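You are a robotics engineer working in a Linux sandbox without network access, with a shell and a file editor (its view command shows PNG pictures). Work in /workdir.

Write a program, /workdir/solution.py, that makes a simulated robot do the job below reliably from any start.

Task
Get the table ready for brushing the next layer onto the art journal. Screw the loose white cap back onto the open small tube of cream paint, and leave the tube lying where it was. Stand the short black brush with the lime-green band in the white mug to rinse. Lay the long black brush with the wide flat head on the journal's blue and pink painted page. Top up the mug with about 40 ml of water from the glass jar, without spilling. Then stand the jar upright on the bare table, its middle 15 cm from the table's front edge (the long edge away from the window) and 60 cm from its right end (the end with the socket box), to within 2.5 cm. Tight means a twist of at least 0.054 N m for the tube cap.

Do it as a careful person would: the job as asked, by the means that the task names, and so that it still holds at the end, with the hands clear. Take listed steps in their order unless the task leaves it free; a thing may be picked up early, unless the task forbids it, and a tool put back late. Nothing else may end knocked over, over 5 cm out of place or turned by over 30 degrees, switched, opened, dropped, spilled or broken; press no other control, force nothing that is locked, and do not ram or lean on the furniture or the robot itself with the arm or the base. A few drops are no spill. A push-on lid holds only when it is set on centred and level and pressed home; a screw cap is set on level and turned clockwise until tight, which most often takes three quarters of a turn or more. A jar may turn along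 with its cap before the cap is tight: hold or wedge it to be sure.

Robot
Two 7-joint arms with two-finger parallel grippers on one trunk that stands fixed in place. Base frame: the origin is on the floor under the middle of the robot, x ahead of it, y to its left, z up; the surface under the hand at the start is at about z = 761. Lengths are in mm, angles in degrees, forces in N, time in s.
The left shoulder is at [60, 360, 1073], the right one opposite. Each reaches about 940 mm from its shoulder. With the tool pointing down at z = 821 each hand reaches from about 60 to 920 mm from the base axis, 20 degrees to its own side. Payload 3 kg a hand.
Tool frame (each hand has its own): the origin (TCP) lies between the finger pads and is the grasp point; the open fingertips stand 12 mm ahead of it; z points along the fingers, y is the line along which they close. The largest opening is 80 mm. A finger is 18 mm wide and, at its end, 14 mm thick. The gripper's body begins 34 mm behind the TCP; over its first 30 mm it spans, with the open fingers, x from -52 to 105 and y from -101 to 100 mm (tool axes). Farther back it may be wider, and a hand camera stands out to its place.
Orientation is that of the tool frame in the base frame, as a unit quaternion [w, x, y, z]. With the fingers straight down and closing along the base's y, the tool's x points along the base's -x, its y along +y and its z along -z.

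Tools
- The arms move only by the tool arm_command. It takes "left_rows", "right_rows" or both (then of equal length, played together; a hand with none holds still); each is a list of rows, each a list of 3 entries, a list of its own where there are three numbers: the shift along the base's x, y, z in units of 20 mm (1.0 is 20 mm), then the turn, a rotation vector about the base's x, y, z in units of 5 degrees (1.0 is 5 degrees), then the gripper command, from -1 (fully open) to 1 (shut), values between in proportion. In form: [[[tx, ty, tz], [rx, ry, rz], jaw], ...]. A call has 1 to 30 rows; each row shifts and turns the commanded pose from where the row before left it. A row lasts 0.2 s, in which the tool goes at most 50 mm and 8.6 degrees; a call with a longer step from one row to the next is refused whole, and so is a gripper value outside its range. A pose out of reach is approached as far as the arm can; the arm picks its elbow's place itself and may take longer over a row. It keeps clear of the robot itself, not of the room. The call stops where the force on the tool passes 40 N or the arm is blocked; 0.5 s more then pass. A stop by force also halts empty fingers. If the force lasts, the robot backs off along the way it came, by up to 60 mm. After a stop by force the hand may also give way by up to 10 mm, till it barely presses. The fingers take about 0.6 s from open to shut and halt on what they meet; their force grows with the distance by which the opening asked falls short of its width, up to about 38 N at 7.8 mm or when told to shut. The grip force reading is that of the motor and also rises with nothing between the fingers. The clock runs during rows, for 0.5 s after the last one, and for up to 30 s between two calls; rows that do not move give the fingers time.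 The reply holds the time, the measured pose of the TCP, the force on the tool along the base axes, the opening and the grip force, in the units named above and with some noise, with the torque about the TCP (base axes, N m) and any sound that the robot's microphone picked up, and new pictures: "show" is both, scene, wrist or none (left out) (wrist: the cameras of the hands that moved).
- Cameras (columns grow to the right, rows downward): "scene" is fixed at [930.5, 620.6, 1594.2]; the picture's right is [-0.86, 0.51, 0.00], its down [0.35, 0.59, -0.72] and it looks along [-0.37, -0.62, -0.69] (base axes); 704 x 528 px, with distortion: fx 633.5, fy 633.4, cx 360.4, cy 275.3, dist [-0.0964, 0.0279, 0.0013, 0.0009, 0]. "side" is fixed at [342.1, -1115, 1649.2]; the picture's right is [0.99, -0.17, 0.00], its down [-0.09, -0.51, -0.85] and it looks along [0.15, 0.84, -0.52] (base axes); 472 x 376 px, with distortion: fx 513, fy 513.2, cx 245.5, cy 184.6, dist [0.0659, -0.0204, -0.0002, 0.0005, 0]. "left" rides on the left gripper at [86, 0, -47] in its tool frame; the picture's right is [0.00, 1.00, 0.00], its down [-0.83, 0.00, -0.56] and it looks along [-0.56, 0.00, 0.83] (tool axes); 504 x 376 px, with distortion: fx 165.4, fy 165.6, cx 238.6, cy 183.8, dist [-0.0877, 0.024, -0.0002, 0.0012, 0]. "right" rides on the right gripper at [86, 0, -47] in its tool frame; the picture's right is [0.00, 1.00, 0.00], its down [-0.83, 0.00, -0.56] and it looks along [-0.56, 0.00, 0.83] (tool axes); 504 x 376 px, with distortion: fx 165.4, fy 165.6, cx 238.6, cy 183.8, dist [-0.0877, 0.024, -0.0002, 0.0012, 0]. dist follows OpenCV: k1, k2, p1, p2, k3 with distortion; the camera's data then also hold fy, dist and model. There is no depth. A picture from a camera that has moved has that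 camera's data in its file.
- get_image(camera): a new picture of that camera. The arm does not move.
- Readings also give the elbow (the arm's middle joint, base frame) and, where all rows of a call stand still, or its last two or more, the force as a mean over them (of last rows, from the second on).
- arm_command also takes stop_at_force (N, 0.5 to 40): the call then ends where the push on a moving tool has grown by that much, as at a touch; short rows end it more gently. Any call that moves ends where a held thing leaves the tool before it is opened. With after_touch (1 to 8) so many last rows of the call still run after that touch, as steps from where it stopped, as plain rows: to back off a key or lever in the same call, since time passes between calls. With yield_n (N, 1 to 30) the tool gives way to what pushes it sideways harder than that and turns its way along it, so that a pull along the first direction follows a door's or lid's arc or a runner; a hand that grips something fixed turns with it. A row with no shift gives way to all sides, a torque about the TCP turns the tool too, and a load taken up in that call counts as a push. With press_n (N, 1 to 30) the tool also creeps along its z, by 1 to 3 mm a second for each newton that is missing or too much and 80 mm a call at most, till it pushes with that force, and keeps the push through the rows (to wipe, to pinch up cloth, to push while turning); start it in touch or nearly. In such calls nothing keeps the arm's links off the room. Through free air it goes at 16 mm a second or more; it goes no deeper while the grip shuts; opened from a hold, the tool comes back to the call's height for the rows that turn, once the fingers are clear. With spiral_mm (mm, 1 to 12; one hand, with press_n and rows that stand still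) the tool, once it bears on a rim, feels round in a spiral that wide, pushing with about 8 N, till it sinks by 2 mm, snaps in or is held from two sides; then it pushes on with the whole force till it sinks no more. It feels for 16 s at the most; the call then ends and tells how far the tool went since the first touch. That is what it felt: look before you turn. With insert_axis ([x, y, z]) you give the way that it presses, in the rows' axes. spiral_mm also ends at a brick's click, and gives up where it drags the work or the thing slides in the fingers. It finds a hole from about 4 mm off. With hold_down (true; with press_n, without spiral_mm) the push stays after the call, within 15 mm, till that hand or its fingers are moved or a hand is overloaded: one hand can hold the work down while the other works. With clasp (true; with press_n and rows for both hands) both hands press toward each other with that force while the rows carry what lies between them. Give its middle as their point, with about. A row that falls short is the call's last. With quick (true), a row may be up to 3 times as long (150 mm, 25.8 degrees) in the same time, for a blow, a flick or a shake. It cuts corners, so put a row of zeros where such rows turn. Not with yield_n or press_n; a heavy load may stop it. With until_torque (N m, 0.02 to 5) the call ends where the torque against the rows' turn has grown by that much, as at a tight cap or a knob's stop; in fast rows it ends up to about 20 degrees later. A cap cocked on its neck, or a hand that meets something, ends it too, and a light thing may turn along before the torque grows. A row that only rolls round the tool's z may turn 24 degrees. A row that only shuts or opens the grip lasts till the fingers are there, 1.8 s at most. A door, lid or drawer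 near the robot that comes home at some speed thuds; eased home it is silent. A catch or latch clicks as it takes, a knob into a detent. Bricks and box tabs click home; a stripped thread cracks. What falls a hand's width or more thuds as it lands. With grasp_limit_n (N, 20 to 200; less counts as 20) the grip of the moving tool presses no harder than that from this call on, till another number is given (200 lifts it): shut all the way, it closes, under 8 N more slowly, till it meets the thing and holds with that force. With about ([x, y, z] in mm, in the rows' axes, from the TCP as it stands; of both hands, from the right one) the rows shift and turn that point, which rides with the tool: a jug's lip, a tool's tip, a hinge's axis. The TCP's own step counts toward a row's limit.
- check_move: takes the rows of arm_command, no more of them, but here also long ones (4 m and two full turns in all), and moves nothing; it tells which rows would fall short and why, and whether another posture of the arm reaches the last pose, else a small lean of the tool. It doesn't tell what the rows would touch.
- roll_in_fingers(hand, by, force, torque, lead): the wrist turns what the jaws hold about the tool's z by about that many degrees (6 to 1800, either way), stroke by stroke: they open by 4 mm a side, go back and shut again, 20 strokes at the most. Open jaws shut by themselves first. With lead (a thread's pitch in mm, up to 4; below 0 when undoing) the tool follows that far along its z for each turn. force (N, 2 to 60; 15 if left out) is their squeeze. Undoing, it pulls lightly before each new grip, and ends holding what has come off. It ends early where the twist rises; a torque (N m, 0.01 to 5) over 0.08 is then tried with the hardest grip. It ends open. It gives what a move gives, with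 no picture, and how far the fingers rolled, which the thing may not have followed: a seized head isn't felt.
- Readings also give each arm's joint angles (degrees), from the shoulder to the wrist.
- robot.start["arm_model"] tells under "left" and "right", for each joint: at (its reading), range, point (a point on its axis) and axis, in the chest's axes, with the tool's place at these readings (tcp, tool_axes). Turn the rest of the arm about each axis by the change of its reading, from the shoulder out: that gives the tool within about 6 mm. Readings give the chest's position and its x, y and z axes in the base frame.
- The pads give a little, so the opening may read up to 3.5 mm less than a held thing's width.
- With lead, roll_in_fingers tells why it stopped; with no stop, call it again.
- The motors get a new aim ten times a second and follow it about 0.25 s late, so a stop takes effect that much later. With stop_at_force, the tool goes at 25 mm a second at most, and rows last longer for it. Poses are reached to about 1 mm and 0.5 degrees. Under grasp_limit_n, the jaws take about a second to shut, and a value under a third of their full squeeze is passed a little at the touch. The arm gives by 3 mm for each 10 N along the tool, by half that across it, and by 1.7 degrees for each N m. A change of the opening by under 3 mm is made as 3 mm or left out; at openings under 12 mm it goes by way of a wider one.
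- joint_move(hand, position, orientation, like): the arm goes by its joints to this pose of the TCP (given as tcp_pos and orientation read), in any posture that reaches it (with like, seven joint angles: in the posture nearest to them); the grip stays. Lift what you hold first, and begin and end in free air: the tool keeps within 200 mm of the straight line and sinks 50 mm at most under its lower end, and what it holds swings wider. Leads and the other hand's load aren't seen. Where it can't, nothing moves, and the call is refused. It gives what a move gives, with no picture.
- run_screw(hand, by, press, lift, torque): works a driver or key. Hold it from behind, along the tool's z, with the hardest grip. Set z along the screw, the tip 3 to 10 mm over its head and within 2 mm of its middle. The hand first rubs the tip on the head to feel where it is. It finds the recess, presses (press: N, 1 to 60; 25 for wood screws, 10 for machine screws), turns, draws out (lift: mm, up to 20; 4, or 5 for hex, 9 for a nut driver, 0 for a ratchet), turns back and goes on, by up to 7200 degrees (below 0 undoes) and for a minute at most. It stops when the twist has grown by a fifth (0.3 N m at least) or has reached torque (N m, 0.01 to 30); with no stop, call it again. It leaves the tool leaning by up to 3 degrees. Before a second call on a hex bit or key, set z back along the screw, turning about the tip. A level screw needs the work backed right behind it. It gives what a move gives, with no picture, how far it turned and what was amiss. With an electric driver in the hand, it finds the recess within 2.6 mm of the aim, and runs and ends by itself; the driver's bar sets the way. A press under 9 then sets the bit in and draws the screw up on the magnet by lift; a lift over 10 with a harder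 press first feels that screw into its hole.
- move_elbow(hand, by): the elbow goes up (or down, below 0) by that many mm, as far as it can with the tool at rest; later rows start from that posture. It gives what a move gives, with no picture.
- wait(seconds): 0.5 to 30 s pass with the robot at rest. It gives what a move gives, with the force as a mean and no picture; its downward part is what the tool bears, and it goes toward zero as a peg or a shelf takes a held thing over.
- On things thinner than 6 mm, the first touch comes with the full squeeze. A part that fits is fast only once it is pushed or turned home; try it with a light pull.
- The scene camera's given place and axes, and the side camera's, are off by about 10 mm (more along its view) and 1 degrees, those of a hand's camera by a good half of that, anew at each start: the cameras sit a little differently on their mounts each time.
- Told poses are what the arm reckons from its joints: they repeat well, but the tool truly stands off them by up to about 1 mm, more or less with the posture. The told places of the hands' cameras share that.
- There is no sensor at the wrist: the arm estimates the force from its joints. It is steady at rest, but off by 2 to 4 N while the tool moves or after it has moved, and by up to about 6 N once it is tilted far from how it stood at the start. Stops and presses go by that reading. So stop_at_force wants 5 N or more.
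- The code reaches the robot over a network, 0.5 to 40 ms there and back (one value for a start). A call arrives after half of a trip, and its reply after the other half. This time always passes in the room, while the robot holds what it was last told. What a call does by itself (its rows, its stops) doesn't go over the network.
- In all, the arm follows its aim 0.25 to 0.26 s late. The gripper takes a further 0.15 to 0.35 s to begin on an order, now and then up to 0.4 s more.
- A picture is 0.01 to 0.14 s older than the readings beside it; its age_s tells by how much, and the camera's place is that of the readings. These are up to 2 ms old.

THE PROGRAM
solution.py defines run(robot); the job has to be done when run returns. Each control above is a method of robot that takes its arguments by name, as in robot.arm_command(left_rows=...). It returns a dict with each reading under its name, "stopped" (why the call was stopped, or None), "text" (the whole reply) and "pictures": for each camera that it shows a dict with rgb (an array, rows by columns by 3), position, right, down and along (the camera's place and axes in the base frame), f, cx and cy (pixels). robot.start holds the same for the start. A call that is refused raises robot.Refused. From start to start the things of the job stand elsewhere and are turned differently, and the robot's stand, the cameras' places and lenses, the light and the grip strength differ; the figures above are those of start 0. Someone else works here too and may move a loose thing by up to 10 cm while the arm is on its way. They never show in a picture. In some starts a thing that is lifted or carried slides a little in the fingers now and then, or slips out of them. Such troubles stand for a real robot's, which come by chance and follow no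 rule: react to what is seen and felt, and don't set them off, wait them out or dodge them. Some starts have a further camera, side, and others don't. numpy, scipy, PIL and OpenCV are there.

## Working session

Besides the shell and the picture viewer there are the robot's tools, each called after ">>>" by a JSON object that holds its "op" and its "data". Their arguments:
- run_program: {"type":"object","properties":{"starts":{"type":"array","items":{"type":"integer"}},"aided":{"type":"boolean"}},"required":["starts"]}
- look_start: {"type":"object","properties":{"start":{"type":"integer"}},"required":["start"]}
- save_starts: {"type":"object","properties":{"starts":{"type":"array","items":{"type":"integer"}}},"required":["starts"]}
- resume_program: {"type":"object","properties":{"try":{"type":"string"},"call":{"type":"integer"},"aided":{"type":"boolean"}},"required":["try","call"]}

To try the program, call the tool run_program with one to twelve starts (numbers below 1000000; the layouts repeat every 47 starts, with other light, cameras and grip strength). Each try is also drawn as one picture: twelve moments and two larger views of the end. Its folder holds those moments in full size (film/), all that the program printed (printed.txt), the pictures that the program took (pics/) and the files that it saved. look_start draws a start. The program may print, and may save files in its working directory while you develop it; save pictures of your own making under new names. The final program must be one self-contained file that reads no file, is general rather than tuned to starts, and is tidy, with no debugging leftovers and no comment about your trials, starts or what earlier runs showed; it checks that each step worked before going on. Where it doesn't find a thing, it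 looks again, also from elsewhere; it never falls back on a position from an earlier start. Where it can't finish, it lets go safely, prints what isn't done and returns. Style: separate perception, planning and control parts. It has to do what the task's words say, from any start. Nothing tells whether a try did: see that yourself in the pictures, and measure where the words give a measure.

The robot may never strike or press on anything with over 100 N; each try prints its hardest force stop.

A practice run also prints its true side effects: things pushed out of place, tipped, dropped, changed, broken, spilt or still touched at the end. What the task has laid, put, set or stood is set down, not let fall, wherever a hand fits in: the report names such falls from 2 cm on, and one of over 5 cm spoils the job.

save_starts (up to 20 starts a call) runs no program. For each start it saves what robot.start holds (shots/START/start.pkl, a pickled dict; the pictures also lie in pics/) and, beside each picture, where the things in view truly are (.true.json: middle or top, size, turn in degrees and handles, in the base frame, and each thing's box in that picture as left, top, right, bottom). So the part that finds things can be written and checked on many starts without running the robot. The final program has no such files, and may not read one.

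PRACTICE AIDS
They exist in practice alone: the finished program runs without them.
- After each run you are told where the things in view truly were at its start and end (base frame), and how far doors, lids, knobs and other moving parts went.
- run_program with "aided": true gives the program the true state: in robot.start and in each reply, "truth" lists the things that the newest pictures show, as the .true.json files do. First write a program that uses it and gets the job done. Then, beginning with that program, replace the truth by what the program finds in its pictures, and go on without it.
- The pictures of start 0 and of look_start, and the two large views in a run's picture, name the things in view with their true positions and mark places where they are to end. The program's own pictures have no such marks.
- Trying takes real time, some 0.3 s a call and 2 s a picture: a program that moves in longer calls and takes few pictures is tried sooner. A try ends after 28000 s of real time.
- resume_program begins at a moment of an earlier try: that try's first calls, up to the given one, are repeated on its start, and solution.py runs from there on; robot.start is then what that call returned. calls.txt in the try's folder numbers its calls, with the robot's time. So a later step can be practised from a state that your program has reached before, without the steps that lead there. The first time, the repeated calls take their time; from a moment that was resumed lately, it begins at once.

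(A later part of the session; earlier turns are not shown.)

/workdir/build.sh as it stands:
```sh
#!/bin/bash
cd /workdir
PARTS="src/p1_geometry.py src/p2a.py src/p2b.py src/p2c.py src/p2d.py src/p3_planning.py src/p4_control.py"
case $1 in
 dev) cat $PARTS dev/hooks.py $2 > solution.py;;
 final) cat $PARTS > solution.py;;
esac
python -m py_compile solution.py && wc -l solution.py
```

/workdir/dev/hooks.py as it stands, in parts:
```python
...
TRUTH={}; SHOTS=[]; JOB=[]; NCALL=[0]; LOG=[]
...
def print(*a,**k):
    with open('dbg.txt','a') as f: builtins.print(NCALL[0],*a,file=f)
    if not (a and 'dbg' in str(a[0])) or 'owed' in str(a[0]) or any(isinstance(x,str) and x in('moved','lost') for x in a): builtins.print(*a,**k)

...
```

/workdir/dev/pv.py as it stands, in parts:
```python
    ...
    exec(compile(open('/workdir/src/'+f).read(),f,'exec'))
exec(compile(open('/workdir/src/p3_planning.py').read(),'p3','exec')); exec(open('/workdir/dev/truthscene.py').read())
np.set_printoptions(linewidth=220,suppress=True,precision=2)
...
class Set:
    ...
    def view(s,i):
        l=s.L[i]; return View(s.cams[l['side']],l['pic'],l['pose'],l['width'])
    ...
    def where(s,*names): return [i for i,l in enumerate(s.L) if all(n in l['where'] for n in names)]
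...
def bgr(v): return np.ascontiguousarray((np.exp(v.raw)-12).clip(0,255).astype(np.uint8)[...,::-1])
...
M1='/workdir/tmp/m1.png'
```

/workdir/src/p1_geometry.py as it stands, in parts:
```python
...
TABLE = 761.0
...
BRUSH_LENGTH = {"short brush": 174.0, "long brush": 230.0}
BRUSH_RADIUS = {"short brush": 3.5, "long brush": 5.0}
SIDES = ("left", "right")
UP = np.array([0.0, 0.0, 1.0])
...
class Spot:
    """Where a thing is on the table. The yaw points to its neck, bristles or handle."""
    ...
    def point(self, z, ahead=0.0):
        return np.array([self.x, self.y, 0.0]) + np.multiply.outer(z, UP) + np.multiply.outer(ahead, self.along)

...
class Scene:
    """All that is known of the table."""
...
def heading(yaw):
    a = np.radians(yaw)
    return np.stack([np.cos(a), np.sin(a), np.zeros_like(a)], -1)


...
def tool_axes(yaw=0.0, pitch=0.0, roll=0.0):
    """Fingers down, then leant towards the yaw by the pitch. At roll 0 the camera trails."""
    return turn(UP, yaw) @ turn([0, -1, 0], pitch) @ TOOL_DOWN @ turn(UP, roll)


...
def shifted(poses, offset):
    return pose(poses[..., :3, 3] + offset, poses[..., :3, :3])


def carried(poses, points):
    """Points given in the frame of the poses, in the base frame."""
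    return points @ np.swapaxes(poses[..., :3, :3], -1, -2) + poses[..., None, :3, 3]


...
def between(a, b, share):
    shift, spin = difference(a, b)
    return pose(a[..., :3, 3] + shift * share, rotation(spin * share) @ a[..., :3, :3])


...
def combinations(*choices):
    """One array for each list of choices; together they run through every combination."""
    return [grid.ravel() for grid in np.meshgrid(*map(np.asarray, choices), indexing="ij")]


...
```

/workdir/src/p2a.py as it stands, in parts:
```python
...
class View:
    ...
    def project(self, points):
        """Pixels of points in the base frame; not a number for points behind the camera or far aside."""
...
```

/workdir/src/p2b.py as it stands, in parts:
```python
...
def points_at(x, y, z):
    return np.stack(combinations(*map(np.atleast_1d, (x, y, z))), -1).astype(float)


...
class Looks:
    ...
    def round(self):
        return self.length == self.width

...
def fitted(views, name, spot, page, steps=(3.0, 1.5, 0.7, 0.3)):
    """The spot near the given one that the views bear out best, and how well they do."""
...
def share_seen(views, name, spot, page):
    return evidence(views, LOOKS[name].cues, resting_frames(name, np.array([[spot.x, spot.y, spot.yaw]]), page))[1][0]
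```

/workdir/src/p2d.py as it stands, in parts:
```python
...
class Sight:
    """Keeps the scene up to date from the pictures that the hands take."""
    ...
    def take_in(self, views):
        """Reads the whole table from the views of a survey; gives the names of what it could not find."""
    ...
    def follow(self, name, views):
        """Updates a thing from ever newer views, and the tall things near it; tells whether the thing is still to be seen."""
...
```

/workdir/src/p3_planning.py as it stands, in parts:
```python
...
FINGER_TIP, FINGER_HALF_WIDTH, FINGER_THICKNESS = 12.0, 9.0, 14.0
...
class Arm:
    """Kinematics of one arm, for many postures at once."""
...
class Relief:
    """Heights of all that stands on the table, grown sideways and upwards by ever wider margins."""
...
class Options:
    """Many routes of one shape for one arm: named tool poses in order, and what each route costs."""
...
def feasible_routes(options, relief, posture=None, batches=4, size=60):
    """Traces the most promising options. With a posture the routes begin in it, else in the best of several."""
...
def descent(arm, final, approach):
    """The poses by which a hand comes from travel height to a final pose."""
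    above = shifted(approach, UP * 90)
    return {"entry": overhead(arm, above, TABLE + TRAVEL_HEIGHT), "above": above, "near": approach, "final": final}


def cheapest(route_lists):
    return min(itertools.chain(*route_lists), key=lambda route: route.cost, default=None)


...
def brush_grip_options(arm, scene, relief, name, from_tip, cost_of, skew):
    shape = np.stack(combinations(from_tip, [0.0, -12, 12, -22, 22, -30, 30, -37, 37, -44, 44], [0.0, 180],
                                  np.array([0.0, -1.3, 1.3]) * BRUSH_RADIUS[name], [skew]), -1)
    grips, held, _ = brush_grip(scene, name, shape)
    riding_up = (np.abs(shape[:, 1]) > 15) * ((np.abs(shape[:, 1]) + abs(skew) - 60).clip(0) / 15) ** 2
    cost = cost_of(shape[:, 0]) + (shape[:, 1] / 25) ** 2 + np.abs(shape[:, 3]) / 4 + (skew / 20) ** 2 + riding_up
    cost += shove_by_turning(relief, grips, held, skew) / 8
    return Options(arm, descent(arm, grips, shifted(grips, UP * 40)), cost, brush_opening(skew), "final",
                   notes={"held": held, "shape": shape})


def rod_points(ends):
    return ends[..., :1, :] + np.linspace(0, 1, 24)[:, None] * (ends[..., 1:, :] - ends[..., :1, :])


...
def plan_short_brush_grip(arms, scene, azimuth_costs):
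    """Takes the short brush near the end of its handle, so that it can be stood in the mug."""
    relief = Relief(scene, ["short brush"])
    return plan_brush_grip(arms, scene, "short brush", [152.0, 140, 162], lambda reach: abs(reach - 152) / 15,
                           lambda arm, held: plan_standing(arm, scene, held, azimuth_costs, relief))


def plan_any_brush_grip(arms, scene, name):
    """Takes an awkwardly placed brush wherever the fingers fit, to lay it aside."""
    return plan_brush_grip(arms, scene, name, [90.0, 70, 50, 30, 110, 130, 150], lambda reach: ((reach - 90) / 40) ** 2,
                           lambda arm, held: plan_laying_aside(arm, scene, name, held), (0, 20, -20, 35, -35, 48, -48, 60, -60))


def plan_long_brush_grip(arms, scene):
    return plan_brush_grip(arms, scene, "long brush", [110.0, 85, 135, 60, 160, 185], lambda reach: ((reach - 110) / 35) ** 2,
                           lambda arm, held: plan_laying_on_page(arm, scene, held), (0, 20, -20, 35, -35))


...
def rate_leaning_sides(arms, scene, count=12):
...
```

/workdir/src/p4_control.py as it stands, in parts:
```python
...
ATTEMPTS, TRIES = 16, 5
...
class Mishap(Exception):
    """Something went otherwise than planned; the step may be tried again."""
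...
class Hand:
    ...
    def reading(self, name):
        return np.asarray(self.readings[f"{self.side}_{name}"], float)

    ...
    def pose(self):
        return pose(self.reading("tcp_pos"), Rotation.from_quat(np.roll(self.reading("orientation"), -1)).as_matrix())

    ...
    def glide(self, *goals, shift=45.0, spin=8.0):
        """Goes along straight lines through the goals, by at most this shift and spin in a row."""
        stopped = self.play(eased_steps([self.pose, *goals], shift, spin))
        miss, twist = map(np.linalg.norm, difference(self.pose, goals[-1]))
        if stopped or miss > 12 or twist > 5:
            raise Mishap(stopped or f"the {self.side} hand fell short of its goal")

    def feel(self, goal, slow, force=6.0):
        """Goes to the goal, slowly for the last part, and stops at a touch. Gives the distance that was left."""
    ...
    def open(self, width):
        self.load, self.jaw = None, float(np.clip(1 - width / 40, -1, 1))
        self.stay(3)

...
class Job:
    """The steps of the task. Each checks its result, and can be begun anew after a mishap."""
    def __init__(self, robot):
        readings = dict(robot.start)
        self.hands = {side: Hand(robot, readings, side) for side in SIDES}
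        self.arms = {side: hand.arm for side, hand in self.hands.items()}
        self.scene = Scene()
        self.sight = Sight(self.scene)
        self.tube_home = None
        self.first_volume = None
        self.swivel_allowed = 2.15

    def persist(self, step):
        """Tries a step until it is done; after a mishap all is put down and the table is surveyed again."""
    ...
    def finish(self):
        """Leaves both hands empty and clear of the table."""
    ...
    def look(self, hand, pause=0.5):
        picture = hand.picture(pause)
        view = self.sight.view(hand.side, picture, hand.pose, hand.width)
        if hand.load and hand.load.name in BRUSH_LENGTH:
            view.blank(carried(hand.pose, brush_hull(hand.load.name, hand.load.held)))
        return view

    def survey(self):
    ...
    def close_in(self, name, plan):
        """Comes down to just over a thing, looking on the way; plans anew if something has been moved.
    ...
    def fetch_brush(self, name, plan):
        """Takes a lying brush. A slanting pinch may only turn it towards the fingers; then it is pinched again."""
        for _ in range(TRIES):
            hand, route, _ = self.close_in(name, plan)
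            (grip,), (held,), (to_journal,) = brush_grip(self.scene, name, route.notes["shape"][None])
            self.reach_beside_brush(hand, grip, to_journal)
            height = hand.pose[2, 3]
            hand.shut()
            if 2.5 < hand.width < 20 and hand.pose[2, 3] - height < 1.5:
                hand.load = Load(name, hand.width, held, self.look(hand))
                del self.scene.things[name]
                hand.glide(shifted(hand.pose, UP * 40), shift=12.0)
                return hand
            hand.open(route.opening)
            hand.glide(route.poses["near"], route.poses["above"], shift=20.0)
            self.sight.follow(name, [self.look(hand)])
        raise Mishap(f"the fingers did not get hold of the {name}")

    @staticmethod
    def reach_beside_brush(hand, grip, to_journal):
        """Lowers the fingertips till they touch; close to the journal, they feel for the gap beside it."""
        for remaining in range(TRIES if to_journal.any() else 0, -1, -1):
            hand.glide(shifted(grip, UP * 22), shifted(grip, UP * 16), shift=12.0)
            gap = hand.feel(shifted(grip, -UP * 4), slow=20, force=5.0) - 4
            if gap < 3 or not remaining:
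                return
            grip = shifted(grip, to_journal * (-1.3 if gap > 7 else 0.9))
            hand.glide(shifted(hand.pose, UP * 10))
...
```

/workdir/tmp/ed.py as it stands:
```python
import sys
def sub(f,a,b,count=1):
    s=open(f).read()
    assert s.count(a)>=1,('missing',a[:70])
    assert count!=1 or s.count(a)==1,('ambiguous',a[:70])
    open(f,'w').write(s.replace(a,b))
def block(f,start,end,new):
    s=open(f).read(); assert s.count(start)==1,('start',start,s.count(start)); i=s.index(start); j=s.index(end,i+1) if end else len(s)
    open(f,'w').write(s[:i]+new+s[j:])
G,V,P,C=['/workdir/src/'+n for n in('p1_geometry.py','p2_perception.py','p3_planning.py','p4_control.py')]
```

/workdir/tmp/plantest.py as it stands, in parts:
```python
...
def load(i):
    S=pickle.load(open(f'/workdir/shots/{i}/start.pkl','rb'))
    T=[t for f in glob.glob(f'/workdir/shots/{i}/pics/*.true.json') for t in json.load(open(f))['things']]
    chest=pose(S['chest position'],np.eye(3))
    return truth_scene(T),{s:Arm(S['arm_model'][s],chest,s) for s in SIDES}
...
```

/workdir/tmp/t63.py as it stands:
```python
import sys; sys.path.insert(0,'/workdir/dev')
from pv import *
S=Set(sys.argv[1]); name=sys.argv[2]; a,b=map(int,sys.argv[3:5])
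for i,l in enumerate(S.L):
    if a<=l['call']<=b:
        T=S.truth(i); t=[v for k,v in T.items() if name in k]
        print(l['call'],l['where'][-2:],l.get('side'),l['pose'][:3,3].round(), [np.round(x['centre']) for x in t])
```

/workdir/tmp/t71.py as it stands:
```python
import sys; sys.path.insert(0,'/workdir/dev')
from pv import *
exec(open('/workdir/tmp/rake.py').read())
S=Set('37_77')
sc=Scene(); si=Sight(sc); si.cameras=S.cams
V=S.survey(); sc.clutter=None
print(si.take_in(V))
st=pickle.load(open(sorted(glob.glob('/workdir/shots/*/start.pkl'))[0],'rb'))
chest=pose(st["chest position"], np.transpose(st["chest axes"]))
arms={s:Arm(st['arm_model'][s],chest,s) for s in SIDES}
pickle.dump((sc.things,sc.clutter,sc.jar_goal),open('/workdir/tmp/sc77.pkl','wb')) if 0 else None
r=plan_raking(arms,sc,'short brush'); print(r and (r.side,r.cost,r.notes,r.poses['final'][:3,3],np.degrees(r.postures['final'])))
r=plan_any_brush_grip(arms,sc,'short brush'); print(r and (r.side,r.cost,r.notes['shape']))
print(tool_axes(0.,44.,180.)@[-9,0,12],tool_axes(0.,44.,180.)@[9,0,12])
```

```bash
cd /workdir && cat > tmp/rake.py <<'E'


def plan_raking(arms, scene, name):
    """Draws a brush that lies across the limit of reach nearer, with one of the spread fingers set down behind it."""
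    brush, relief = scene.things[name], Relief(scene, [name])
    side, slant, pitch, along, distance = combinations([90.0, -90], [0.0, 30, -30], [15.0, 22, 30, 37],
                                                       [0.0, 15, -15, 30, -30, 45, -45], [75.0, 50, 30])
    outward, axes = heading(brush.yaw + side), tool_axes(brush.yaw + side + slant, pitch, 180)
    heels = points_at(-FINGER_HALF_WIDTH, [-40, 40], FINGER_TIP) @ np.swapaxes(axes, 1, 2)
    far_heel = heels[np.arange(len(heels)), np.einsum("nki,ni->nk", heels, outward).argmax(1)]
    finals = pose(brush.point(TABLE + 0.8, along) + outward * 10 - far_heel, axes)
    drawn = shifted(finals, -outward * distance[:, None])
    rod = rod_points(brush.point(TABLE + BRUSH_RADIUS[name], np.array([0.5, -0.5]) * BRUSH_LENGTH[name]))
    cost = (pitch / 25) ** 2 + np.abs(along) / 30 + np.abs(slant) / 30 + (75 - distance) / 20
    return cheapest(feasible_routes(
        Options(arm, descent(arm, finals, shifted(finals, UP * 40)) | {"drawn": drawn, "lifted": shifted(drawn, UP * 110)},
                np.where(((finals[:, :3, 3] - arm.shoulder) * outward).sum(1) > 0, cost, np.inf), 80, "final",
                carried(np.linalg.inv(finals), rod), ("final", "drawn"), {"pitch": pitch, "along": along, "d": distance, "slant": slant}), relief, size=100)
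        for arm in arms.values())
E
python tmp/t71.py; cat tmp/exp_topup.py | head -30
```

```text
[]
('left', np.float64(3.761524630625841), {'pitch': np.float64(37.0), 'along': np.float64(45.0), 'd': np.float64(75.0), 'slant': np.float64(0.0)}, array([943.46, 279.96, 776.8 ]), array([   8.4 ,   85.12,   -7.71,   36.07,   -3.3 ,   22.89, -162.38]))
('left', np.float64(19.519518476345823), array([ 50.  , -37.  ,   0.  ,  -4.55,  60.  ]))
[  1.86  -0.   -14.88] [14.81  0.   -2.38]
_pt=pouring_tilts; NP=[0]
def pouring_tilts(volume, amount):
    NP[0]+=1
    t=_pt(volume, 28 if amount>39 else amount)
    builtins.print('ask',round(amount,1),'model',round(poured(volume,t),1),(t-brim_tilt(volume)).round(1))
    return t
POUR_TOLERANCE,LEAST_POUR=6.0,12.0
def _run(robot):
    global ATTEMPTS
    ATTEMPTS=4
    job=Job(robot); job.persist(job.pour_and_set_jar); job.finish()
```

```bash
cd /workdir && sed -i 's/\[0.0, 30, -30\], \[15.0/[4.0, -4, 30, -30], [15.0/' tmp/rake.py && python tmp/t71.py && sed -n 316,323p src/p4_control.py && cat > tmp/exp_rake.py <<'E'
exec(open('/workdir/tmp/rake.py').read()) if 0 else None
def rake_in(self, name):
    hand, route, correction = self.close_in(name, lambda: plan_raking(self.arms, self.scene, name))
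    print('rake',route.notes,route.cost)
    final, drawn, lifted = (correction @ route.poses[stage] for stage in ("final", "drawn", "lifted"))
    hand.glide(shifted(final, UP * 20), shift=12.0)
    gap = hand.feel(shifted(final, -UP * 4), slow=20, force=5.0) - 4
    print('gap',gap,TRUTH['lime-banded brush']['centre'],TRUTH['lime-banded brush']['yaw'])
    hand.glide(shifted(final, UP * (gap + 1)))
    for s in (0.2,0.4,0.6,0.8,1.0):
        hand.glide(shifted(between(final,drawn,s), UP * (gap + 1)), shift=5.0)
        self.look(hand)
        print('pull',s,hand.pose[:3,3].round(1),hand.reading('ft_force'),TRUTH['lime-banded brush']['centre'],TRUTH['lime-banded brush']['yaw'])
    hand.glide(lifted, shift=20.0)
    print(self.sight.follow(name, [self.look(hand)]),self.scene.things[name],TRUTH['lime-banded brush']['centre'],TRUTH['lime-banded brush']['yaw'])
def _run(robot):
    global ATTEMPTS
    ATTEMPTS=2
    job=Job(robot); job.scene.capped=True; job.survey(); rake_in(job,'short brush'); job.persist(job.stand_short_brush); job.finish()
E
cat tmp/rake.py tmp/exp_rake.py > tmp/x.py; ./build.sh dev tmp/x.py
```

```text
[]
('left', np.float64(3.8242841636899896), {'pitch': np.float64(37.0), 'along': np.float64(45.0), 'd': np.float64(75.0), 'slant': np.float64(4.0)}, array([940.69, 279.63, 776.8 ]), array([  10.72,   83.69,  -12.27,   39.03,   -2.11,   22.55, -156.35]))
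('left', np.float64(19.519518476345823), array([ 50.  , -37.  ,   0.  ,  -4.55,  60.  ]))
[  1.86  -0.   -14.88] [14.81  0.   -2.38]
    def confirm(self, name, hand, expected, reach, views):
        """Checks that a thing that has been let go is seen where it should be."""
        self.scene.things[name] = expected
        if not self.sight.follow(name, views) or self.scene.things[name].distance(expected) > reach:
            raise Mishap(f"the {name} is not where it was put")

    # ---- the cap

2321 solution.py
```

>>> {"op": "resume_program", "data": {"try": "037_start77", "call": 252, "aided": true}}

```text
start 77: the program ran to its end; ended at 702 s after 146 calls; force stops 0; side effects: none; picture: runs/038_start77/film.png
truly, at the start (base frame, mm): small cream paint tube middle [430.0, 380.0, 772.0], turned -90.0 degrees; lime-banded brush middle [942.0, 188.0, 766.0], turned 94.0 degrees; rinsing mug middle [686.0, 20.0, 810.0], turned 90.0 degrees; wide flat brush middle [615.0, -53.0, 767.0], turned 1.0 degrees; art journal middle [667.0, 322.0, 766.0], turned -89.0 degrees; water jar middle [823.0, -12.0, 825.0], turned 162.0 degrees; table front top [345.0, 300.0, 760.0], turned -90.0 degrees; heat tool switch middle [736.0, -171.0, 816.0], slid to 0.0 (shut 0.0, open 12.0); clip lever middle [670.0, 401.0, 777.0], turned to -1.5 degrees (shut -31.0, open 30.0); pink grid ruler middle [524.0, 429.0, 762.0], turned -91.0 degrees; painted page middle [667.0, 323.0, 771.0], turned to -0.0 degrees (shut 0.0, open 180.0); bulldog clip middle [669.0, 410.0, 769.0], turned -89.0 degrees; heat tool middle [742.0, -170.0, 786.0], turned 2.0 degrees; wide flat brush bristles middle [730.0, -51.0, 766.0], turned to 0.1 degrees (shut -45.0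, open 45.0); large pink paint tube middle [682.0, 487.0, 774.0], turned -82.0 degrees; tube cap middle [400.0, 240.0, 769.0], turned -90.0 degrees
truly, at the end (base frame, mm): small cream paint tube middle [429.0, 379.0, 772.0], turned -91.0 degrees; lime-banded brush middle [692.0, 42.0, 846.0], turned -60.0 degrees; rinsing mug middle [686.0, 20.0, 810.0], turned 90.0 degrees; wide flat brush middle [615.0, -53.0, 767.0], turned 1.0 degrees; art journal middle [667.0, 322.0, 766.0], turned -89.0 degrees; water jar middle [823.0, -12.0, 825.0], turned 162.0 degrees; table front top [345.0, 300.0, 760.0], turned -90.0 degrees; tube cap middle [495.0, 378.0, 781.0], turned 74.0 degrees; pink grid ruler middle [524.0, 429.0, 762.0], turned -91.0 degrees; ribbon offcut middle [573.0, 571.0, 762.0], its own corners [[555.0, 588.0, 762.0], [578.0, 550.0, 762.0], [591.0, 555.0, 762.0], [568.0, 593.0, 762.0]], 100% lying open
truly, parts that move: heat tool switch slides from 0 (shut) to 12 (open) mm: 0 at the start, 0 to 0 on the way, 0 at the end; clip lever turns from -31 (shut) to 30 (open) degrees: -1.5 at the start, -31 to -1.5 on the way, -1.5 at the end; painted page turns from 0 (shut) to 180 (open) degrees: -0 at the start, -0 to -0 on the way, -0 at the end; wide flat brush bristles turns from -45 (shut) to 45 (open) degrees: 0.1 at the start, 0.1 to 0.1 on the way, 0.1 at the end; cream paint dab slides from 0 (shut) to 1 (open) mm: -0 at the start, -0 to -0 on the way, -0 at the end; peach paint dab slides from 0 (shut) to 1 (open) mm: -0 at the start, -0 to -0 on the way, -0 at the end; pink paint dab slides from 0 (shut) to 1 (open) mm: -0 at the start, -0 to -0 on the way, -0 at the end; red paint dab slides from 0 (shut) to 1 (open) mm: -0 at the start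, -0 to -0 on the way, -0 at the end
rake {'pitch': np.float64(37.0), 'along': np.float64(45.0), 'd': np.float64(75.0), 'slant': np.float64(4.0)} 3.8400079436557197
gap -0.679334497299299 [942.0, 188.0, 766.0] 94.0
pull 0.2 [927.4 275.9 777.8] [-1.4  0.4 -1.2] [933.0, 187.0, 765.0] 98.0
pull 0.4 [913.7 275.  778.7] [2.3 2.6 3.1] [922.0, 185.0, 765.0] 101.0
  MOVED lime-banded brush [922.0, 185.0, 765.0] 101.0 -> [908.0, 184.0, 765.0] 102.0 call 68 hands [-8. 90. 14.] [-572. -715.  346.]
pull 0.6 [899.  274.3 778.7] [2.9 1.  6.1] [908.0, 184.0, 765.0] 102.0
  MOVED lime-banded brush [908.0, 184.0, 765.0] 102.0 -> [895.0, 182.0, 765.0] 105.0 call 71 hands [-9. 90. 14.] [-558. -714.  346.]
pull 0.8 [883.7 272.9 778.8] [3.9 1.5 8.7] [895.0, 182.0, 765.0] 105.0
  MOVED lime-banded brush [895.0, 182.0, 765.0] 105.0 -> [881.0, 181.0, 765.0] 107.0 call 74 hands [-11.  91.  14.] [-545. -712.  346.]
pull 1.0 [868.7 271.7 778.5] [ 4.6  0.8 10.8] [881.0, 181.0, 765.0] 107.0
  dbg follow relocate short brush moved Spot(x=877.0883838150852, y=185.31918964779945, yaw=108.4722083798147)
True Spot(x=877.0883838150852, y=185.31918964779945, yaw=108.4722083798147) [879.0, 181.0, 765.0] 108.0
cpu 29
```

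```bash
cd /workdir && cat dev/truthscene.py | head -50; ls shots | tr '\n' ' '; ls -d runs/03[2357]_* | sed 's/runs.//' | tr '\n' ' '
```

```text
def spots_from_truth(T):
    S={}
    for t in T:
        n=t['name']; c=t.get('centre')
        if n=='small cream paint tube': S['tube']=Spot(c[0],c[1],t['yaw']+90)
        elif n=='tube cap' and 33<t['size'][0]<40 and t['size'][2]<25: S['cap']=Spot(c[0],c[1])
        elif n in('lime-banded brush','wide flat brush'):
            p=np.array(c)+heading(t['yaw'])*(5.5 if 'lime' in n else 8); S['short brush' if 'lime' in n else 'long brush']=Spot(p[0],p[1],t['yaw'])
        elif n=='rinsing mug':
            p=np.array(c)-heading(t['yaw']+90)*16.5; S['mug']=Spot(p[0],p[1],t['yaw']+90)
        elif n=='water jar': S['jar']=Spot(c[0],c[1])
        elif n=='art journal': S['page']=Spot(c[0],c[1],t['yaw']+90)
    return S
def truth_clutter(dx,dy):
    r=Relief(Scene()); o=np.array([dx,dy,0.])
    r.add_rod(np.array([640,-375,55.])+o,np.array([845,-367,55.])+o,27)
    for a,b in (([610,278,15],[780,300,36]),([610,340,15],[780,340,36]),([745,258,36],[880,255,15])): r.add_rod(np.array(a)+o,np.array(b)+o,26)
    r.add_rod(np.array([645,210,22.])+o,np.array([695,210,22.])+o,22)
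    return r.height[::2,::2].copy()
def truth_scene(T):
    S=spots_from_truth(T); dx,dy=round((S['page'].x-667)/50)*50,round((S['page'].y-122)/50)*50
    S.setdefault('cap',Spot(400+dx,40+dy)); S.setdefault('tube',Spot(430+dx,180+dy))
    return Scene(S,truth_clutter(dx,dy),jar_goal=Spot(365+dx,-150+dy))
0 1 10 11 12 13 14 15 16 17 18 19 2 20 21 22 23 24 25 26 27 28 29 3 30 31 32 33 4 5 6 7 8 9 032_start11 032_start18 032_start19 032_start20 032_start21 032_start22 032_start23 032_start24 032_start25 032_start26 032_start27 032_start7 033_start28 033_start29 033_start30 033_start31 033_start32 033_start33 033_start53 033_start54 033_start55 033_start56 033_start66 033_start68 035_start30 035_start31 035_start58 035_start59 035_start60 035_start61 035_start62 035_start63 035_start64 035_start65 035_start67 035_start69 037_start70 037_start71 037_start72 037_start73 037_start74 037_start75 037_start76 037_start77 037_start78 037_start79 037_start80 037_start94 
```

```bash
cd /workdir && cat > tmp/t73.py <<'E'
import sys; sys.path.insert(0,'/workdir/dev')
from pv import *
exec(open('/workdir/tmp/rake.py').read())
runs=['32_11']+[f'32_{i}' for i in (7,18,19,20,21,22,23,24,25,26,27)]+[f'33_{i}' for i in (28,29,30,31,32,33,53,55,56)]+[f'35_{i}' for i in (59,60,61,62,63,64)]+['37_94']
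for pat in (1,2,3,4,5,10):
    g=sorted(glob.glob(f'/workdir/runs/0[23]?_start{pat}')+glob.glob(f'/workdir/runs/0[23]?_start{pat+47}'))
    n=g[-1].split('/')[-1]; runs.append(f"{int(n[:3])}_{n[9:]}")
for run in runs[int(sys.argv[1])::2]:
  try:
    S=Set(run); lay=int(run.split('_')[1])%47
    sc=Scene(); si=Sight(sc)
    si.take_in([si.view(l['side'],l['pic'],l['pose'],l['width']) for l in S.L[:11]])
    st=pickle.load(open(f'/workdir/shots/{lay}/start.pkl','rb'))
    chest=pose(st["chest position"], np.transpose(st["chest axes"]))
    arms={s:Arm(st['arm_model'][s],chest,s) for s in SIDES}
    sides=rate_leaning_sides(arms,sc); o=[]
    f=lambda r:None if r is None else (r.side[0],round(float(r.cost),1),r.notes['shape'][[0,1,4]].astype(int).tolist())
    g=lambda r:None if r is None else (r.side[0],round(float(r.cost),1))
    a=plan_short_brush_grip(arms,sc,sides)
    print(lay,'short',f(a),'' if a else ('any',f(plan_any_brush_grip(arms,sc,'short brush')),g(plan_raking(arms,sc,'short brush'))),'| long',f(plan_long_brush_grip(arms,sc)),'rake',g(plan_raking(arms,sc,'long brush')),flush=True)
  except Exception as e: print(run,'ERR',repr(e))
E
(python tmp/t73.py 0 > tmp/a.txt & python tmp/t73.py 1 > tmp/b.txt; wait); cat tmp/a.txt tmp/b.txt | sort -n
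```

```text
Still running in the background as job /tmp/bash_jobs.1000/6ba240d0a554 (pid 11458).
```

```bash
cat /tmp/bash_jobs.1000/6ba240d0a554/stdout; cat /tmp/bash_jobs.1000/6ba240d0a554/stderr | tail -5
```

```text
0 short ('l', 0.8, [152, 0, 0])  | long ('r', 0.0, [110, 0, 0]) rake ('r', 0.5)
1 short ('r', 0.8, [152, 0, 0])  | long ('r', 0.0, [110, 0, 0]) rake ('r', 0.5)
2 short ('l', 0.8, [152, 0, 0])  | long ('r', 0.0, [110, 0, 0]) rake ('l', 1.4)
3 short ('r', 1.7, [152, 12, 0])  | long ('l', 0.0, [110, 0, 0]) rake ('r', 0.5)
4 short ('l', 1.0, [152, 0, 0])  | long ('r', 0.2, [110, -12, 0]) rake ('r', 0.5)
5 short ('l', 1.9, [152, 12, 0])  | long ('r', 0.0, [110, 0, 0]) rake ('r', 1.9)
6 short ('r', 0.7, [152, 0, 0])  | long ('r', 0.7, [85, -12, 0]) rake ('r', 1.5)
7 short ('l', 1.2, [152, 12, 0])  | long ('r', 0.7, [85, -12, 0]) rake ('r', 2.0)
8 short ('r', 1.1, [152, 12, 0])  | long ('r', 0.0, [110, 0, 0]) rake ('r', 0.6)
9 short ('r', 0.8, [152, 0, 0])  | long ('r', 0.0, [110, 0, 0]) rake ('l', 1.4)
10 short ('r', 0.8, [152, 0, 0])  | long ('r', 0.0, [110, 0, 0]) rake ('r', 0.5)
11 short None ('any', ('r', 4.0, [90, -12, 20]), None) | long ('r', 0.0, [110, 0, 0]) rake ('r', 0.5)
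12 short ('r', 1.5, [152, 0, 0])  | long ('r', 0.0, [110, 0, 0]) rake ('r', 0.5)
13 short ('l', 1.2, [152, 12, 0])  | long ('l', 0.0, [110, 0, 0]) rake ('r', 0.5)
14 short ('l', 0.8, [152, 0, 0])  | long ('r', 0.0, [110, 0, 0]) rake ('r', 0.5)
15 short ('l', 0.7, [152, 0, 0])  | long ('r', 0.0, [110, 0, 0]) rake ('r', 0.5)
16 short None ('any', ('l', 11.9, [90, -37, -48]), ('l', 2.3)) | long ('r', 1.3, [110, -12, 0]) rake ('r', 1.0)
17 short ('r', 0.8, [152, 0, 0])  | long ('r', 2.3, [60, -12, 0]) rake ('r', 2.2)
18 short ('r', 0.8, [152, 0, 0])  | long ('r', 1.5, [85, 0, 20]) rake ('r', 3.7)
19 short ('r', 0.8, [152, 0, 0])  | long ('l', 0.0, [110, 0, 0]) rake ('l', 0.5)
20 short None ('any', ('r', 4.3, [30, -12, 20]), ('r', 2.4)) | long ('r', 0.0, [110, 0, 0]) rake ('r', 0.5)
21 short ('l', 0.7, [152, 0, 0])  | long ('r', 0.0, [110, 0, 0]) rake ('r', 2.7)
22 short ('l', 0.8, [152, 0, 0])  | long ('r', 0.2, [110, -12, 0]) rake ('r', 0.5)
23 short ('r', 0.8, [152, 0, 0])  | long ('l', 0.0, [110, 0, 0]) rake ('r', 0.5)
24 short ('r', 1.3, [152, 12, 0])  | long ('r', 4.6, [60, -12, 0]) rake ('r', 1.5)
25 short ('l', 1.0, [152, 0, 0])  | long ('r', 2.4, [135, 22, -20]) rake ('r', 1.9)
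26 short ('r', 0.9, [152, 0, 0])  | long ('r', 0.7, [85, -12, 0]) rake ('r', 12.2)
27 short ('l', 1.0, [152, 0, 0])  | long ('l', 0.0, [110, 0, 0]) rake ('r', 0.5)
28 short ('r', 0.8, [152, 0, 0])  | long ('r', 0.5, [135, 0, 0]) rake ('r', 0.5)
29 short ('r', 0.7, [152, 0, 0])  | long ('r', 0.5, [135, 0, 0]) rake ('r', 1.4)
30 short None ('any', ('l', 19.5, [50, -37, 60]), ('l', 3.8)) | long ('l', 1.5, [135, 12, 0]) rake ('r', 2.3)
31 short ('r', 2.8, [152, 12, 0])  | long ('r', 1.3, [135, 22, 0]) rake ('l', 1.9)
32 short ('l', 0.7, [152, 0, 0])  | long ('r', 0.0, [110, 0, 0]) rake ('r', 1.3)
33 short ('r', 0.8, [152, 0, 0])  | long ('r', 0.0, [110, 0, 0]) rake ('r', 3.2)
```

```bash
cd /workdir && python - <<'E'
import sys; sys.path.insert(0,'tmp')
from ed import *
sub(P,'''def plan_long_brush_grip(arms, scene):''','''def plan_raking(arms, scene, name):
    """Draws a brush that lies across the limit of reach nearer, with one of the spread fingers set down behind it."""
    brush, relief, opening = scene.things[name], Relief(scene, [name]), 80.0
    side, slant, pitch, along, distance = combinations([90.0, -90], [4.0, -4, 30, -30], [15.0, 22, 30, 37],
                                                       [0.0, 15, -15, 30, -30, 45, -45], [75.0, 50, 30])
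    outward, axes = heading(brush.yaw + side), tool_axes(brush.yaw + side + slant, pitch, 180)
    heels = points_at(-FINGER_HALF_WIDTH, [-opening / 2, opening / 2], FINGER_TIP) @ np.swapaxes(axes, 1, 2)
    far_heel = heels[np.arange(len(heels)), np.einsum("nki,ni->nk", heels, outward).argmax(1)]
    finals = pose(brush.point(TABLE + 0.8, along) + outward * 10 - far_heel, axes)
    drawn = shifted(finals, -outward * distance[:, None])
    rod = rod_points(brush.point(TABLE + BRUSH_RADIUS[name], np.array([0.5, -0.5]) * BRUSH_LENGTH[name]))
    cost = (pitch / 25) ** 2 + np.abs(along) / 30 + np.abs(slant) / 30 + (75 - distance) / 20

    def options(arm):
        poses = descent(arm, finals, shifted(finals, UP * 40)) | {"drawn": drawn, "lifted": shifted(drawn, UP * 110)}
        nearer = ((finals[:, :3, 3] - arm.shoulder) * outward).sum(1) > 0
        return Options(arm, poses, np.where(nearer, cost, np.inf), opening, "final",
                       carried(np.linalg.inv(finals), rod), ("final", "drawn"))

    return cheapest(feasible_routes(options(arm), relief, size=100) for arm in arms.values())


def plan_long_brush_grip(arms, scene):''')
sub(P,'''                   notes={"held": held, "shape": shape})''','''                   notes={"held": held, "shape": shape, "skew": shape[:, 4]})''')
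sub(C,'''        self.swivel_allowed = 2.15
''','''        self.swivel_allowed = 2.15
        self.rakes_left = 3
''')
sub(C,'''then it is pinched again."""
        for _ in range(TRIES):
''','''then it is pinched again."""
        route = plan()
        if (route is None or abs(route.notes["skew"]) > 30) and self.rakes_left and plan_raking(self.arms, self.scene, name):
            self.rake_in(name)
        for _ in range(TRIES):
''')
sub(C,'''    @staticmethod
    def reach_beside_brush(''','''    def rake_in(self, name):
        """Draws a brush nearer that cannot be pinched squarely where it lies."""
        self.rakes_left -= 1
        hand, route, correction = self.close_in(name, lambda: plan_raking(self.arms, self.scene, name))
        final, drawn, lifted = (correction @ route.poses[stage] for stage in ("final", "drawn", "lifted"))
        hand.glide(shifted(final, UP * 20), shift=12.0)
        gap = hand.feel(shifted(final, -UP * 4), slow=20, force=5.0) - 4
        if gap > 3:
            raise Mishap(f"the fingers met something behind the {name}")
        hand.glide(shifted(final, UP * (gap + 1)), shifted(drawn, UP * (gap + 1)), shift=5.0)
        hand.glide(lifted, shift=20.0)
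        if not self.sight.follow(name, [self.look(hand)]):
            raise Mishap(f"the {name} is not seen where it was drawn to")

    @staticmethod
    def reach_beside_brush(''')
E
./build.sh dev; cat runs/037_start80/dbg.txt | sed -n 15,60p | cut -c1-170;  python tmp/t63.py 37_80 "small cream" 150 260
```

```text
2323 solution.py
107   dbg take_in best_fit page [ 717.1   72.  -178.6] 0.64
107   dbg take_in best_fit mug [865.2 -41.6   0. ] 0.67
107   dbg take_in best_fit jar [ 867.3 -140.     0. ] 0.45
107   dbg take_in best_fit tube [ 4.786e+02  1.296e+02 -1.000e-01] 0.81
107   dbg take_in best_fit cap [452.8 -81.6   0. ] 0.75
107   dbg take_in best_fit long brush [ 822.9 -268.5 -150.8] 0.59
107   dbg take_in best_fit short brush [693.5 -21.2   1.2] 0.7
112   dbg relocate best_fit mug [863.  -43.2   0. ] 0.42
115   dbg relocate best_fit mug [867.9 -42.7 -12. ] 0.23
115   dbg follow relocate mug lost Spot(x=865.2, y=-41.599999999999994, yaw=-12.0)
118   dbg relocate best_fit cap [453.3 -80.9   0. ] 0.62
121   dbg fetch feel right -0.1
122   dbg fetch shut right 35.3 20.5
128   dbg relocate best_fit jar [ 867.2 -141.1    0. ] 0.47
134   dbg relocate best_fit tube [4.803e+02 1.293e+02 2.000e-01] 0.61
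137   dbg fetch feel left 0.2
138   dbg fetch shut left 39.6 20.5
151   dbg set_cap_on_neck find_neck [-0.9 -2.1 -5.6]
153   dbg set_cap_on_neck feel right 7.3
155   STOP 155 roll_in_fingers the twist at the wrist rose to the torque asked for
155   dbg screw_on call 453.0
163   dbg put_tube_home feel left 4.2
168   dbg relocate best_fit tube [619.6  51.6  93.6] 0.75
168   dbg follow relocate tube moved Spot(x=619.5744974835126, y=51.596954135095544, yaw=93.6324664606081)
168 trouble: the tube is not where it was put
212   dbg take_in best_fit page [716.8  71.7   1.2] 0.65
212   dbg take_in best_fit mug [864.8 -41.7   0. ] 0.68
212   dbg take_in best_fit jar [ 867.3 -140.     0. ] 0.45
212   dbg take_in best_fit tube [470.5 128.5  -0.5] 0.82
212   dbg take_in best_fit long brush [ 823.3 -268.3 -150.7] 0.6
212   dbg take_in best_fit short brush [693.7 -21.3   1.1] 0.71
217   dbg relocate best_fit jar [ 872.6 -142.5    0. ] 0.47
220   dbg relocate best_fit mug [866.3 -45.4 -12. ] 0.42
223   dbg fetch_brush brush_grip short brush [152.   0.   0.   0.   0.] [-0.  1.  0.]
225   dbg reach_beside_brush feel right 3.9
226   dbg fetch_brush shut right 5.0 22.5
233   dbg relocate best_fit jar [ 867.3 -140.7    0. ] 0.43
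241   dbg stand_short_brush feel right -0.9
257   MOVED wide flat brush [830.0, -265.0, 767.0] -151.0 -> [880.0, -247.0, 767.0] -152.0 call 257 hands [-480.  795.  344.] [-11.  -6. 138.]
259   dbg relocate best_fit long brush [ 870.9 -253.6 -152.5] 0.63
259   dbg follow relocate long brush moved Spot(x=870.8787977501606, y=-253.57370549192586, yaw=-152.52253517072432)
267   dbg relocate best_fit jar [ 865.9 -139.7    0. ] 0.29
270   dbg fetch_brush brush_grip long brush [85.  0.  0.  0.  0.] [-0.  0. -0.]
272   dbg reach_beside_brush feel right 3.8
273   dbg fetch_brush shut right 10.4 20.0
276   STOP 276 arm_command stopped in row 6 (right hand): the held thing left the tool; the commanded pose is now the measured one
151 ['cap_tube', 'set_cap_on_neck'] right [475.  87. 994.] [array([481.,  59., 887.])]
168 ['cap_tube', 'put_tube_home'] left [498. 130. 891.] [array([472., 129., 772.])]
174 ['survey', 'look_around'] left [ 410.  250. 1006.] [array([472., 129., 772.])]
177 ['survey', 'look_around'] left [ 560.  110. 1006.] [array([472., 129., 772.])]
180 ['survey', 'look_around'] left [ 650.  350. 1006.] [array([472., 129., 772.])]
183 ['survey', 'look_around'] left [ 740.  110. 1006.] [array([472., 129., 772.])]
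188 ['survey', 'look_around'] left [ 800.  199. 1006.] [array([472., 129., 772.])]
195 ['survey', 'look_around'] right [ 400. -191. 1006.] [array([472., 129., 772.])]
198 ['survey', 'look_around'] right [ 400. -450. 1006.] [array([472., 129., 772.])]
201 ['survey', 'look_around'] right [ 641. -330. 1006.] [array([472., 129., 772.])]
204 ['survey', 'look_around'] right [ 569.  -70. 1006.] [array([472., 129., 772.])]
207 ['survey', 'look_around'] right [ 761.  -90. 1006.] [array([472., 129., 772.])]
212 ['survey', 'look_around'] right [ 799. -260. 1006.] [array([472., 129., 772.])]
217 ['fetch_brush', 'close_in'] right [ 629.  -30. 1090.] [array([472., 129., 772.])]
220 ['fetch_brush', 'close_in'] right [629. -29. 904.] [array([472., 129., 772.])]
223 ['fetch_brush', 'close_in'] right [628. -31. 814.] [array([472., 129., 772.])]
228 ['stand_short_brush', 'fetch_brush'] right [631. -29. 774.] [array([472., 129., 772.])]
233 ['stand_short_brush', 'close_in'] right [ 690.  -54. 1120.] [array([472., 129., 772.])]
236 ['stand_short_brush', 'close_in'] right [ 862.   29. 1013.] [array([472., 129., 772.])]
239 ['persist', 'stand_short_brush'] right [ 862.   29. 1013.] [array([472., 129., 772.])]
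245 ['persist', 'stand_short_brush'] right [854. -24. 921.] [array([472., 129., 772.])]
248 ['persist', 'stand_short_brush'] right [ 776.   -8. 1022.] [array([472., 129., 772.])]
253 ['fetch_brush', 'close_in'] right [ 756. -278. 1090.] [array([472., 129., 772.])]
256 ['fetch_brush', 'close_in'] right [ 819. -270.  904.] [array([472., 129., 772.])]
259 ['fetch_brush', 'close_in'] right [ 819. -270.  814.] [array([472., 129., 772.])]
```

```bash
cd /workdir && cat > tmp/t74.py <<'E'
import sys; sys.path.insert(0,'/workdir/dev')
from pv import *
S=Set('37_80')
i=[k for k,l in enumerate(S.L) if l['call']==168][0]
v=S.view(i); im=cv2.resize(bgr(v),None,fx=2,fy=2,interpolation=cv2.INTER_CUBIC)
page=Spot(717,72,1.2)
for s,col in ((Spot(470.5,128.5,-0.5),(0,255,0)),(Spot(619.6,51.6,93.6),(0,0,255))):
    for p in v.project(s.point(TABLE+12,np.linspace(-60,60,9))): cv2.circle(im,tuple(np.rint(p*2).astype(int).tolist()),3,col,-1)
    print(share_seen([v],'tube',s,page),fitted([v],'tube',s,page))
print(fitted([v],'tube',Spot(480,130,0),page))
cv2.imwrite(M1,im)
E
python tmp/t74.py; sed -n 384,401p src/p4_control.py; grep -n "def fitted" -B2 -A45 src/p2b.py
```

```text
1.0 (Spot(x=472.3, y=129.2, yaw=-0.5), 0.7189529494137684)
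0.6932773109243696 (Spot(x=619.3000000000001, y=51.6, yaw=93.6), 0.7505103690001604)
(Spot(x=485.59999999999997, y=129.2, yaw=-0.4855574535006976), 0.5160949880016003)
    def put_tube_home(self, hand):
        self.make_way_for(hand)
        route = plan_tube_return(hand.arm, self.scene, hand.pose, hand.posture, hand.load.held, self.tube_home)
        if route is None:
            route = plan_tube_laying(hand.arm, self.scene, hand.load.held, self.tube_home)
            self.enter(route, "tube")
        hand.glide(*(route.poses[stage] for stage in ("tipped", "turned", "above", "near") if stage in route.poses),
                   shift=20.0, spin=5.0)
        hand.feel(shifted(route.poses["final"], -UP * 2), slow=16)
        hand.open(66)
        hand.glide(route.poses["near"], shift=20.0)
        hand.glide(shifted(route.poses["near"], UP * 60))
        self.confirm("tube", hand, self.tube_home, 12, [self.look(hand)])

    # ---- the brushes

    def fetch_brush(self, name, plan):
        """Takes a lying brush. A slanting pinch may only turn it towards the fingers; then it is pinched again."""
232-
233-
234:def fitted(views, name, spot, page, steps=(3.0, 1.5, 0.7, 0.3)):
235-    """The spot near the given one that the views bear out best, and how well they do."""
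236-    looks = LOOKS[name]
237-
238-    def score(places, spread):
239-        return evidence(views, looks.cues, resting_frames(name, places, page), spread)[0]
240-
241-    best = climb(score, [spot.x, spot.y, spot.yaw], [1, 1, 0 if looks.round else np.degrees(2 / looks.length)], steps)
242-    return Spot(*map(float, best)), float(score(best[None], 0.0)[0])
243-
244-
245-def best_fit(views, name, spots, page):
246-    rough = sorted((fitted(views, name, spot, page, (4.0,)) for spot in spots), key=lambda fit: -fit[1])
247-    return max((fitted(views, name, spot, page) for spot, _ in rough[:4]), key=lambda fit: fit[1])
248-
249-
250-def spots_on_table(views, name, grid, page, count):
251-    floors = [TABLE] if page is None or name in ("page", "mug", "jar") else [TABLE, TABLE + PAGE_HEIGHT]
252-    return [spot for floor in floors for spot in likely_spots(views, LOOKS[name], grid, floor, count)]
253-
254-
255-def spots_nearby(views, name, spot, page):
256-    """Where a thing may have been moved to: the best places for it as it lay, and those that a top view suggests."""
257-    places = Grid.around(spot, MOVED_REACH, 6.0).points(spot.yaw).reshape(-1, 3)
258-    scores = evidence(views, LOOKS[name].cues, resting_frames(name, places, None), 4.0)[0]
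259-    grid = Grid.around(spot, MOVED_REACH + LOOKS[name].length / 2, 1.5)
260-    return [Spot(*places[i]) for i in np.argsort(-scores)[:4]] + spots_on_table(views, name, grid, page, 4)
261-
262-
263-def share_seen(views, name, spot, page):
264-    return evidence(views, LOOKS[name].cues, resting_frames(name, np.array([[spot.x, spot.y, spot.yaw]]), page))[1][0]
```

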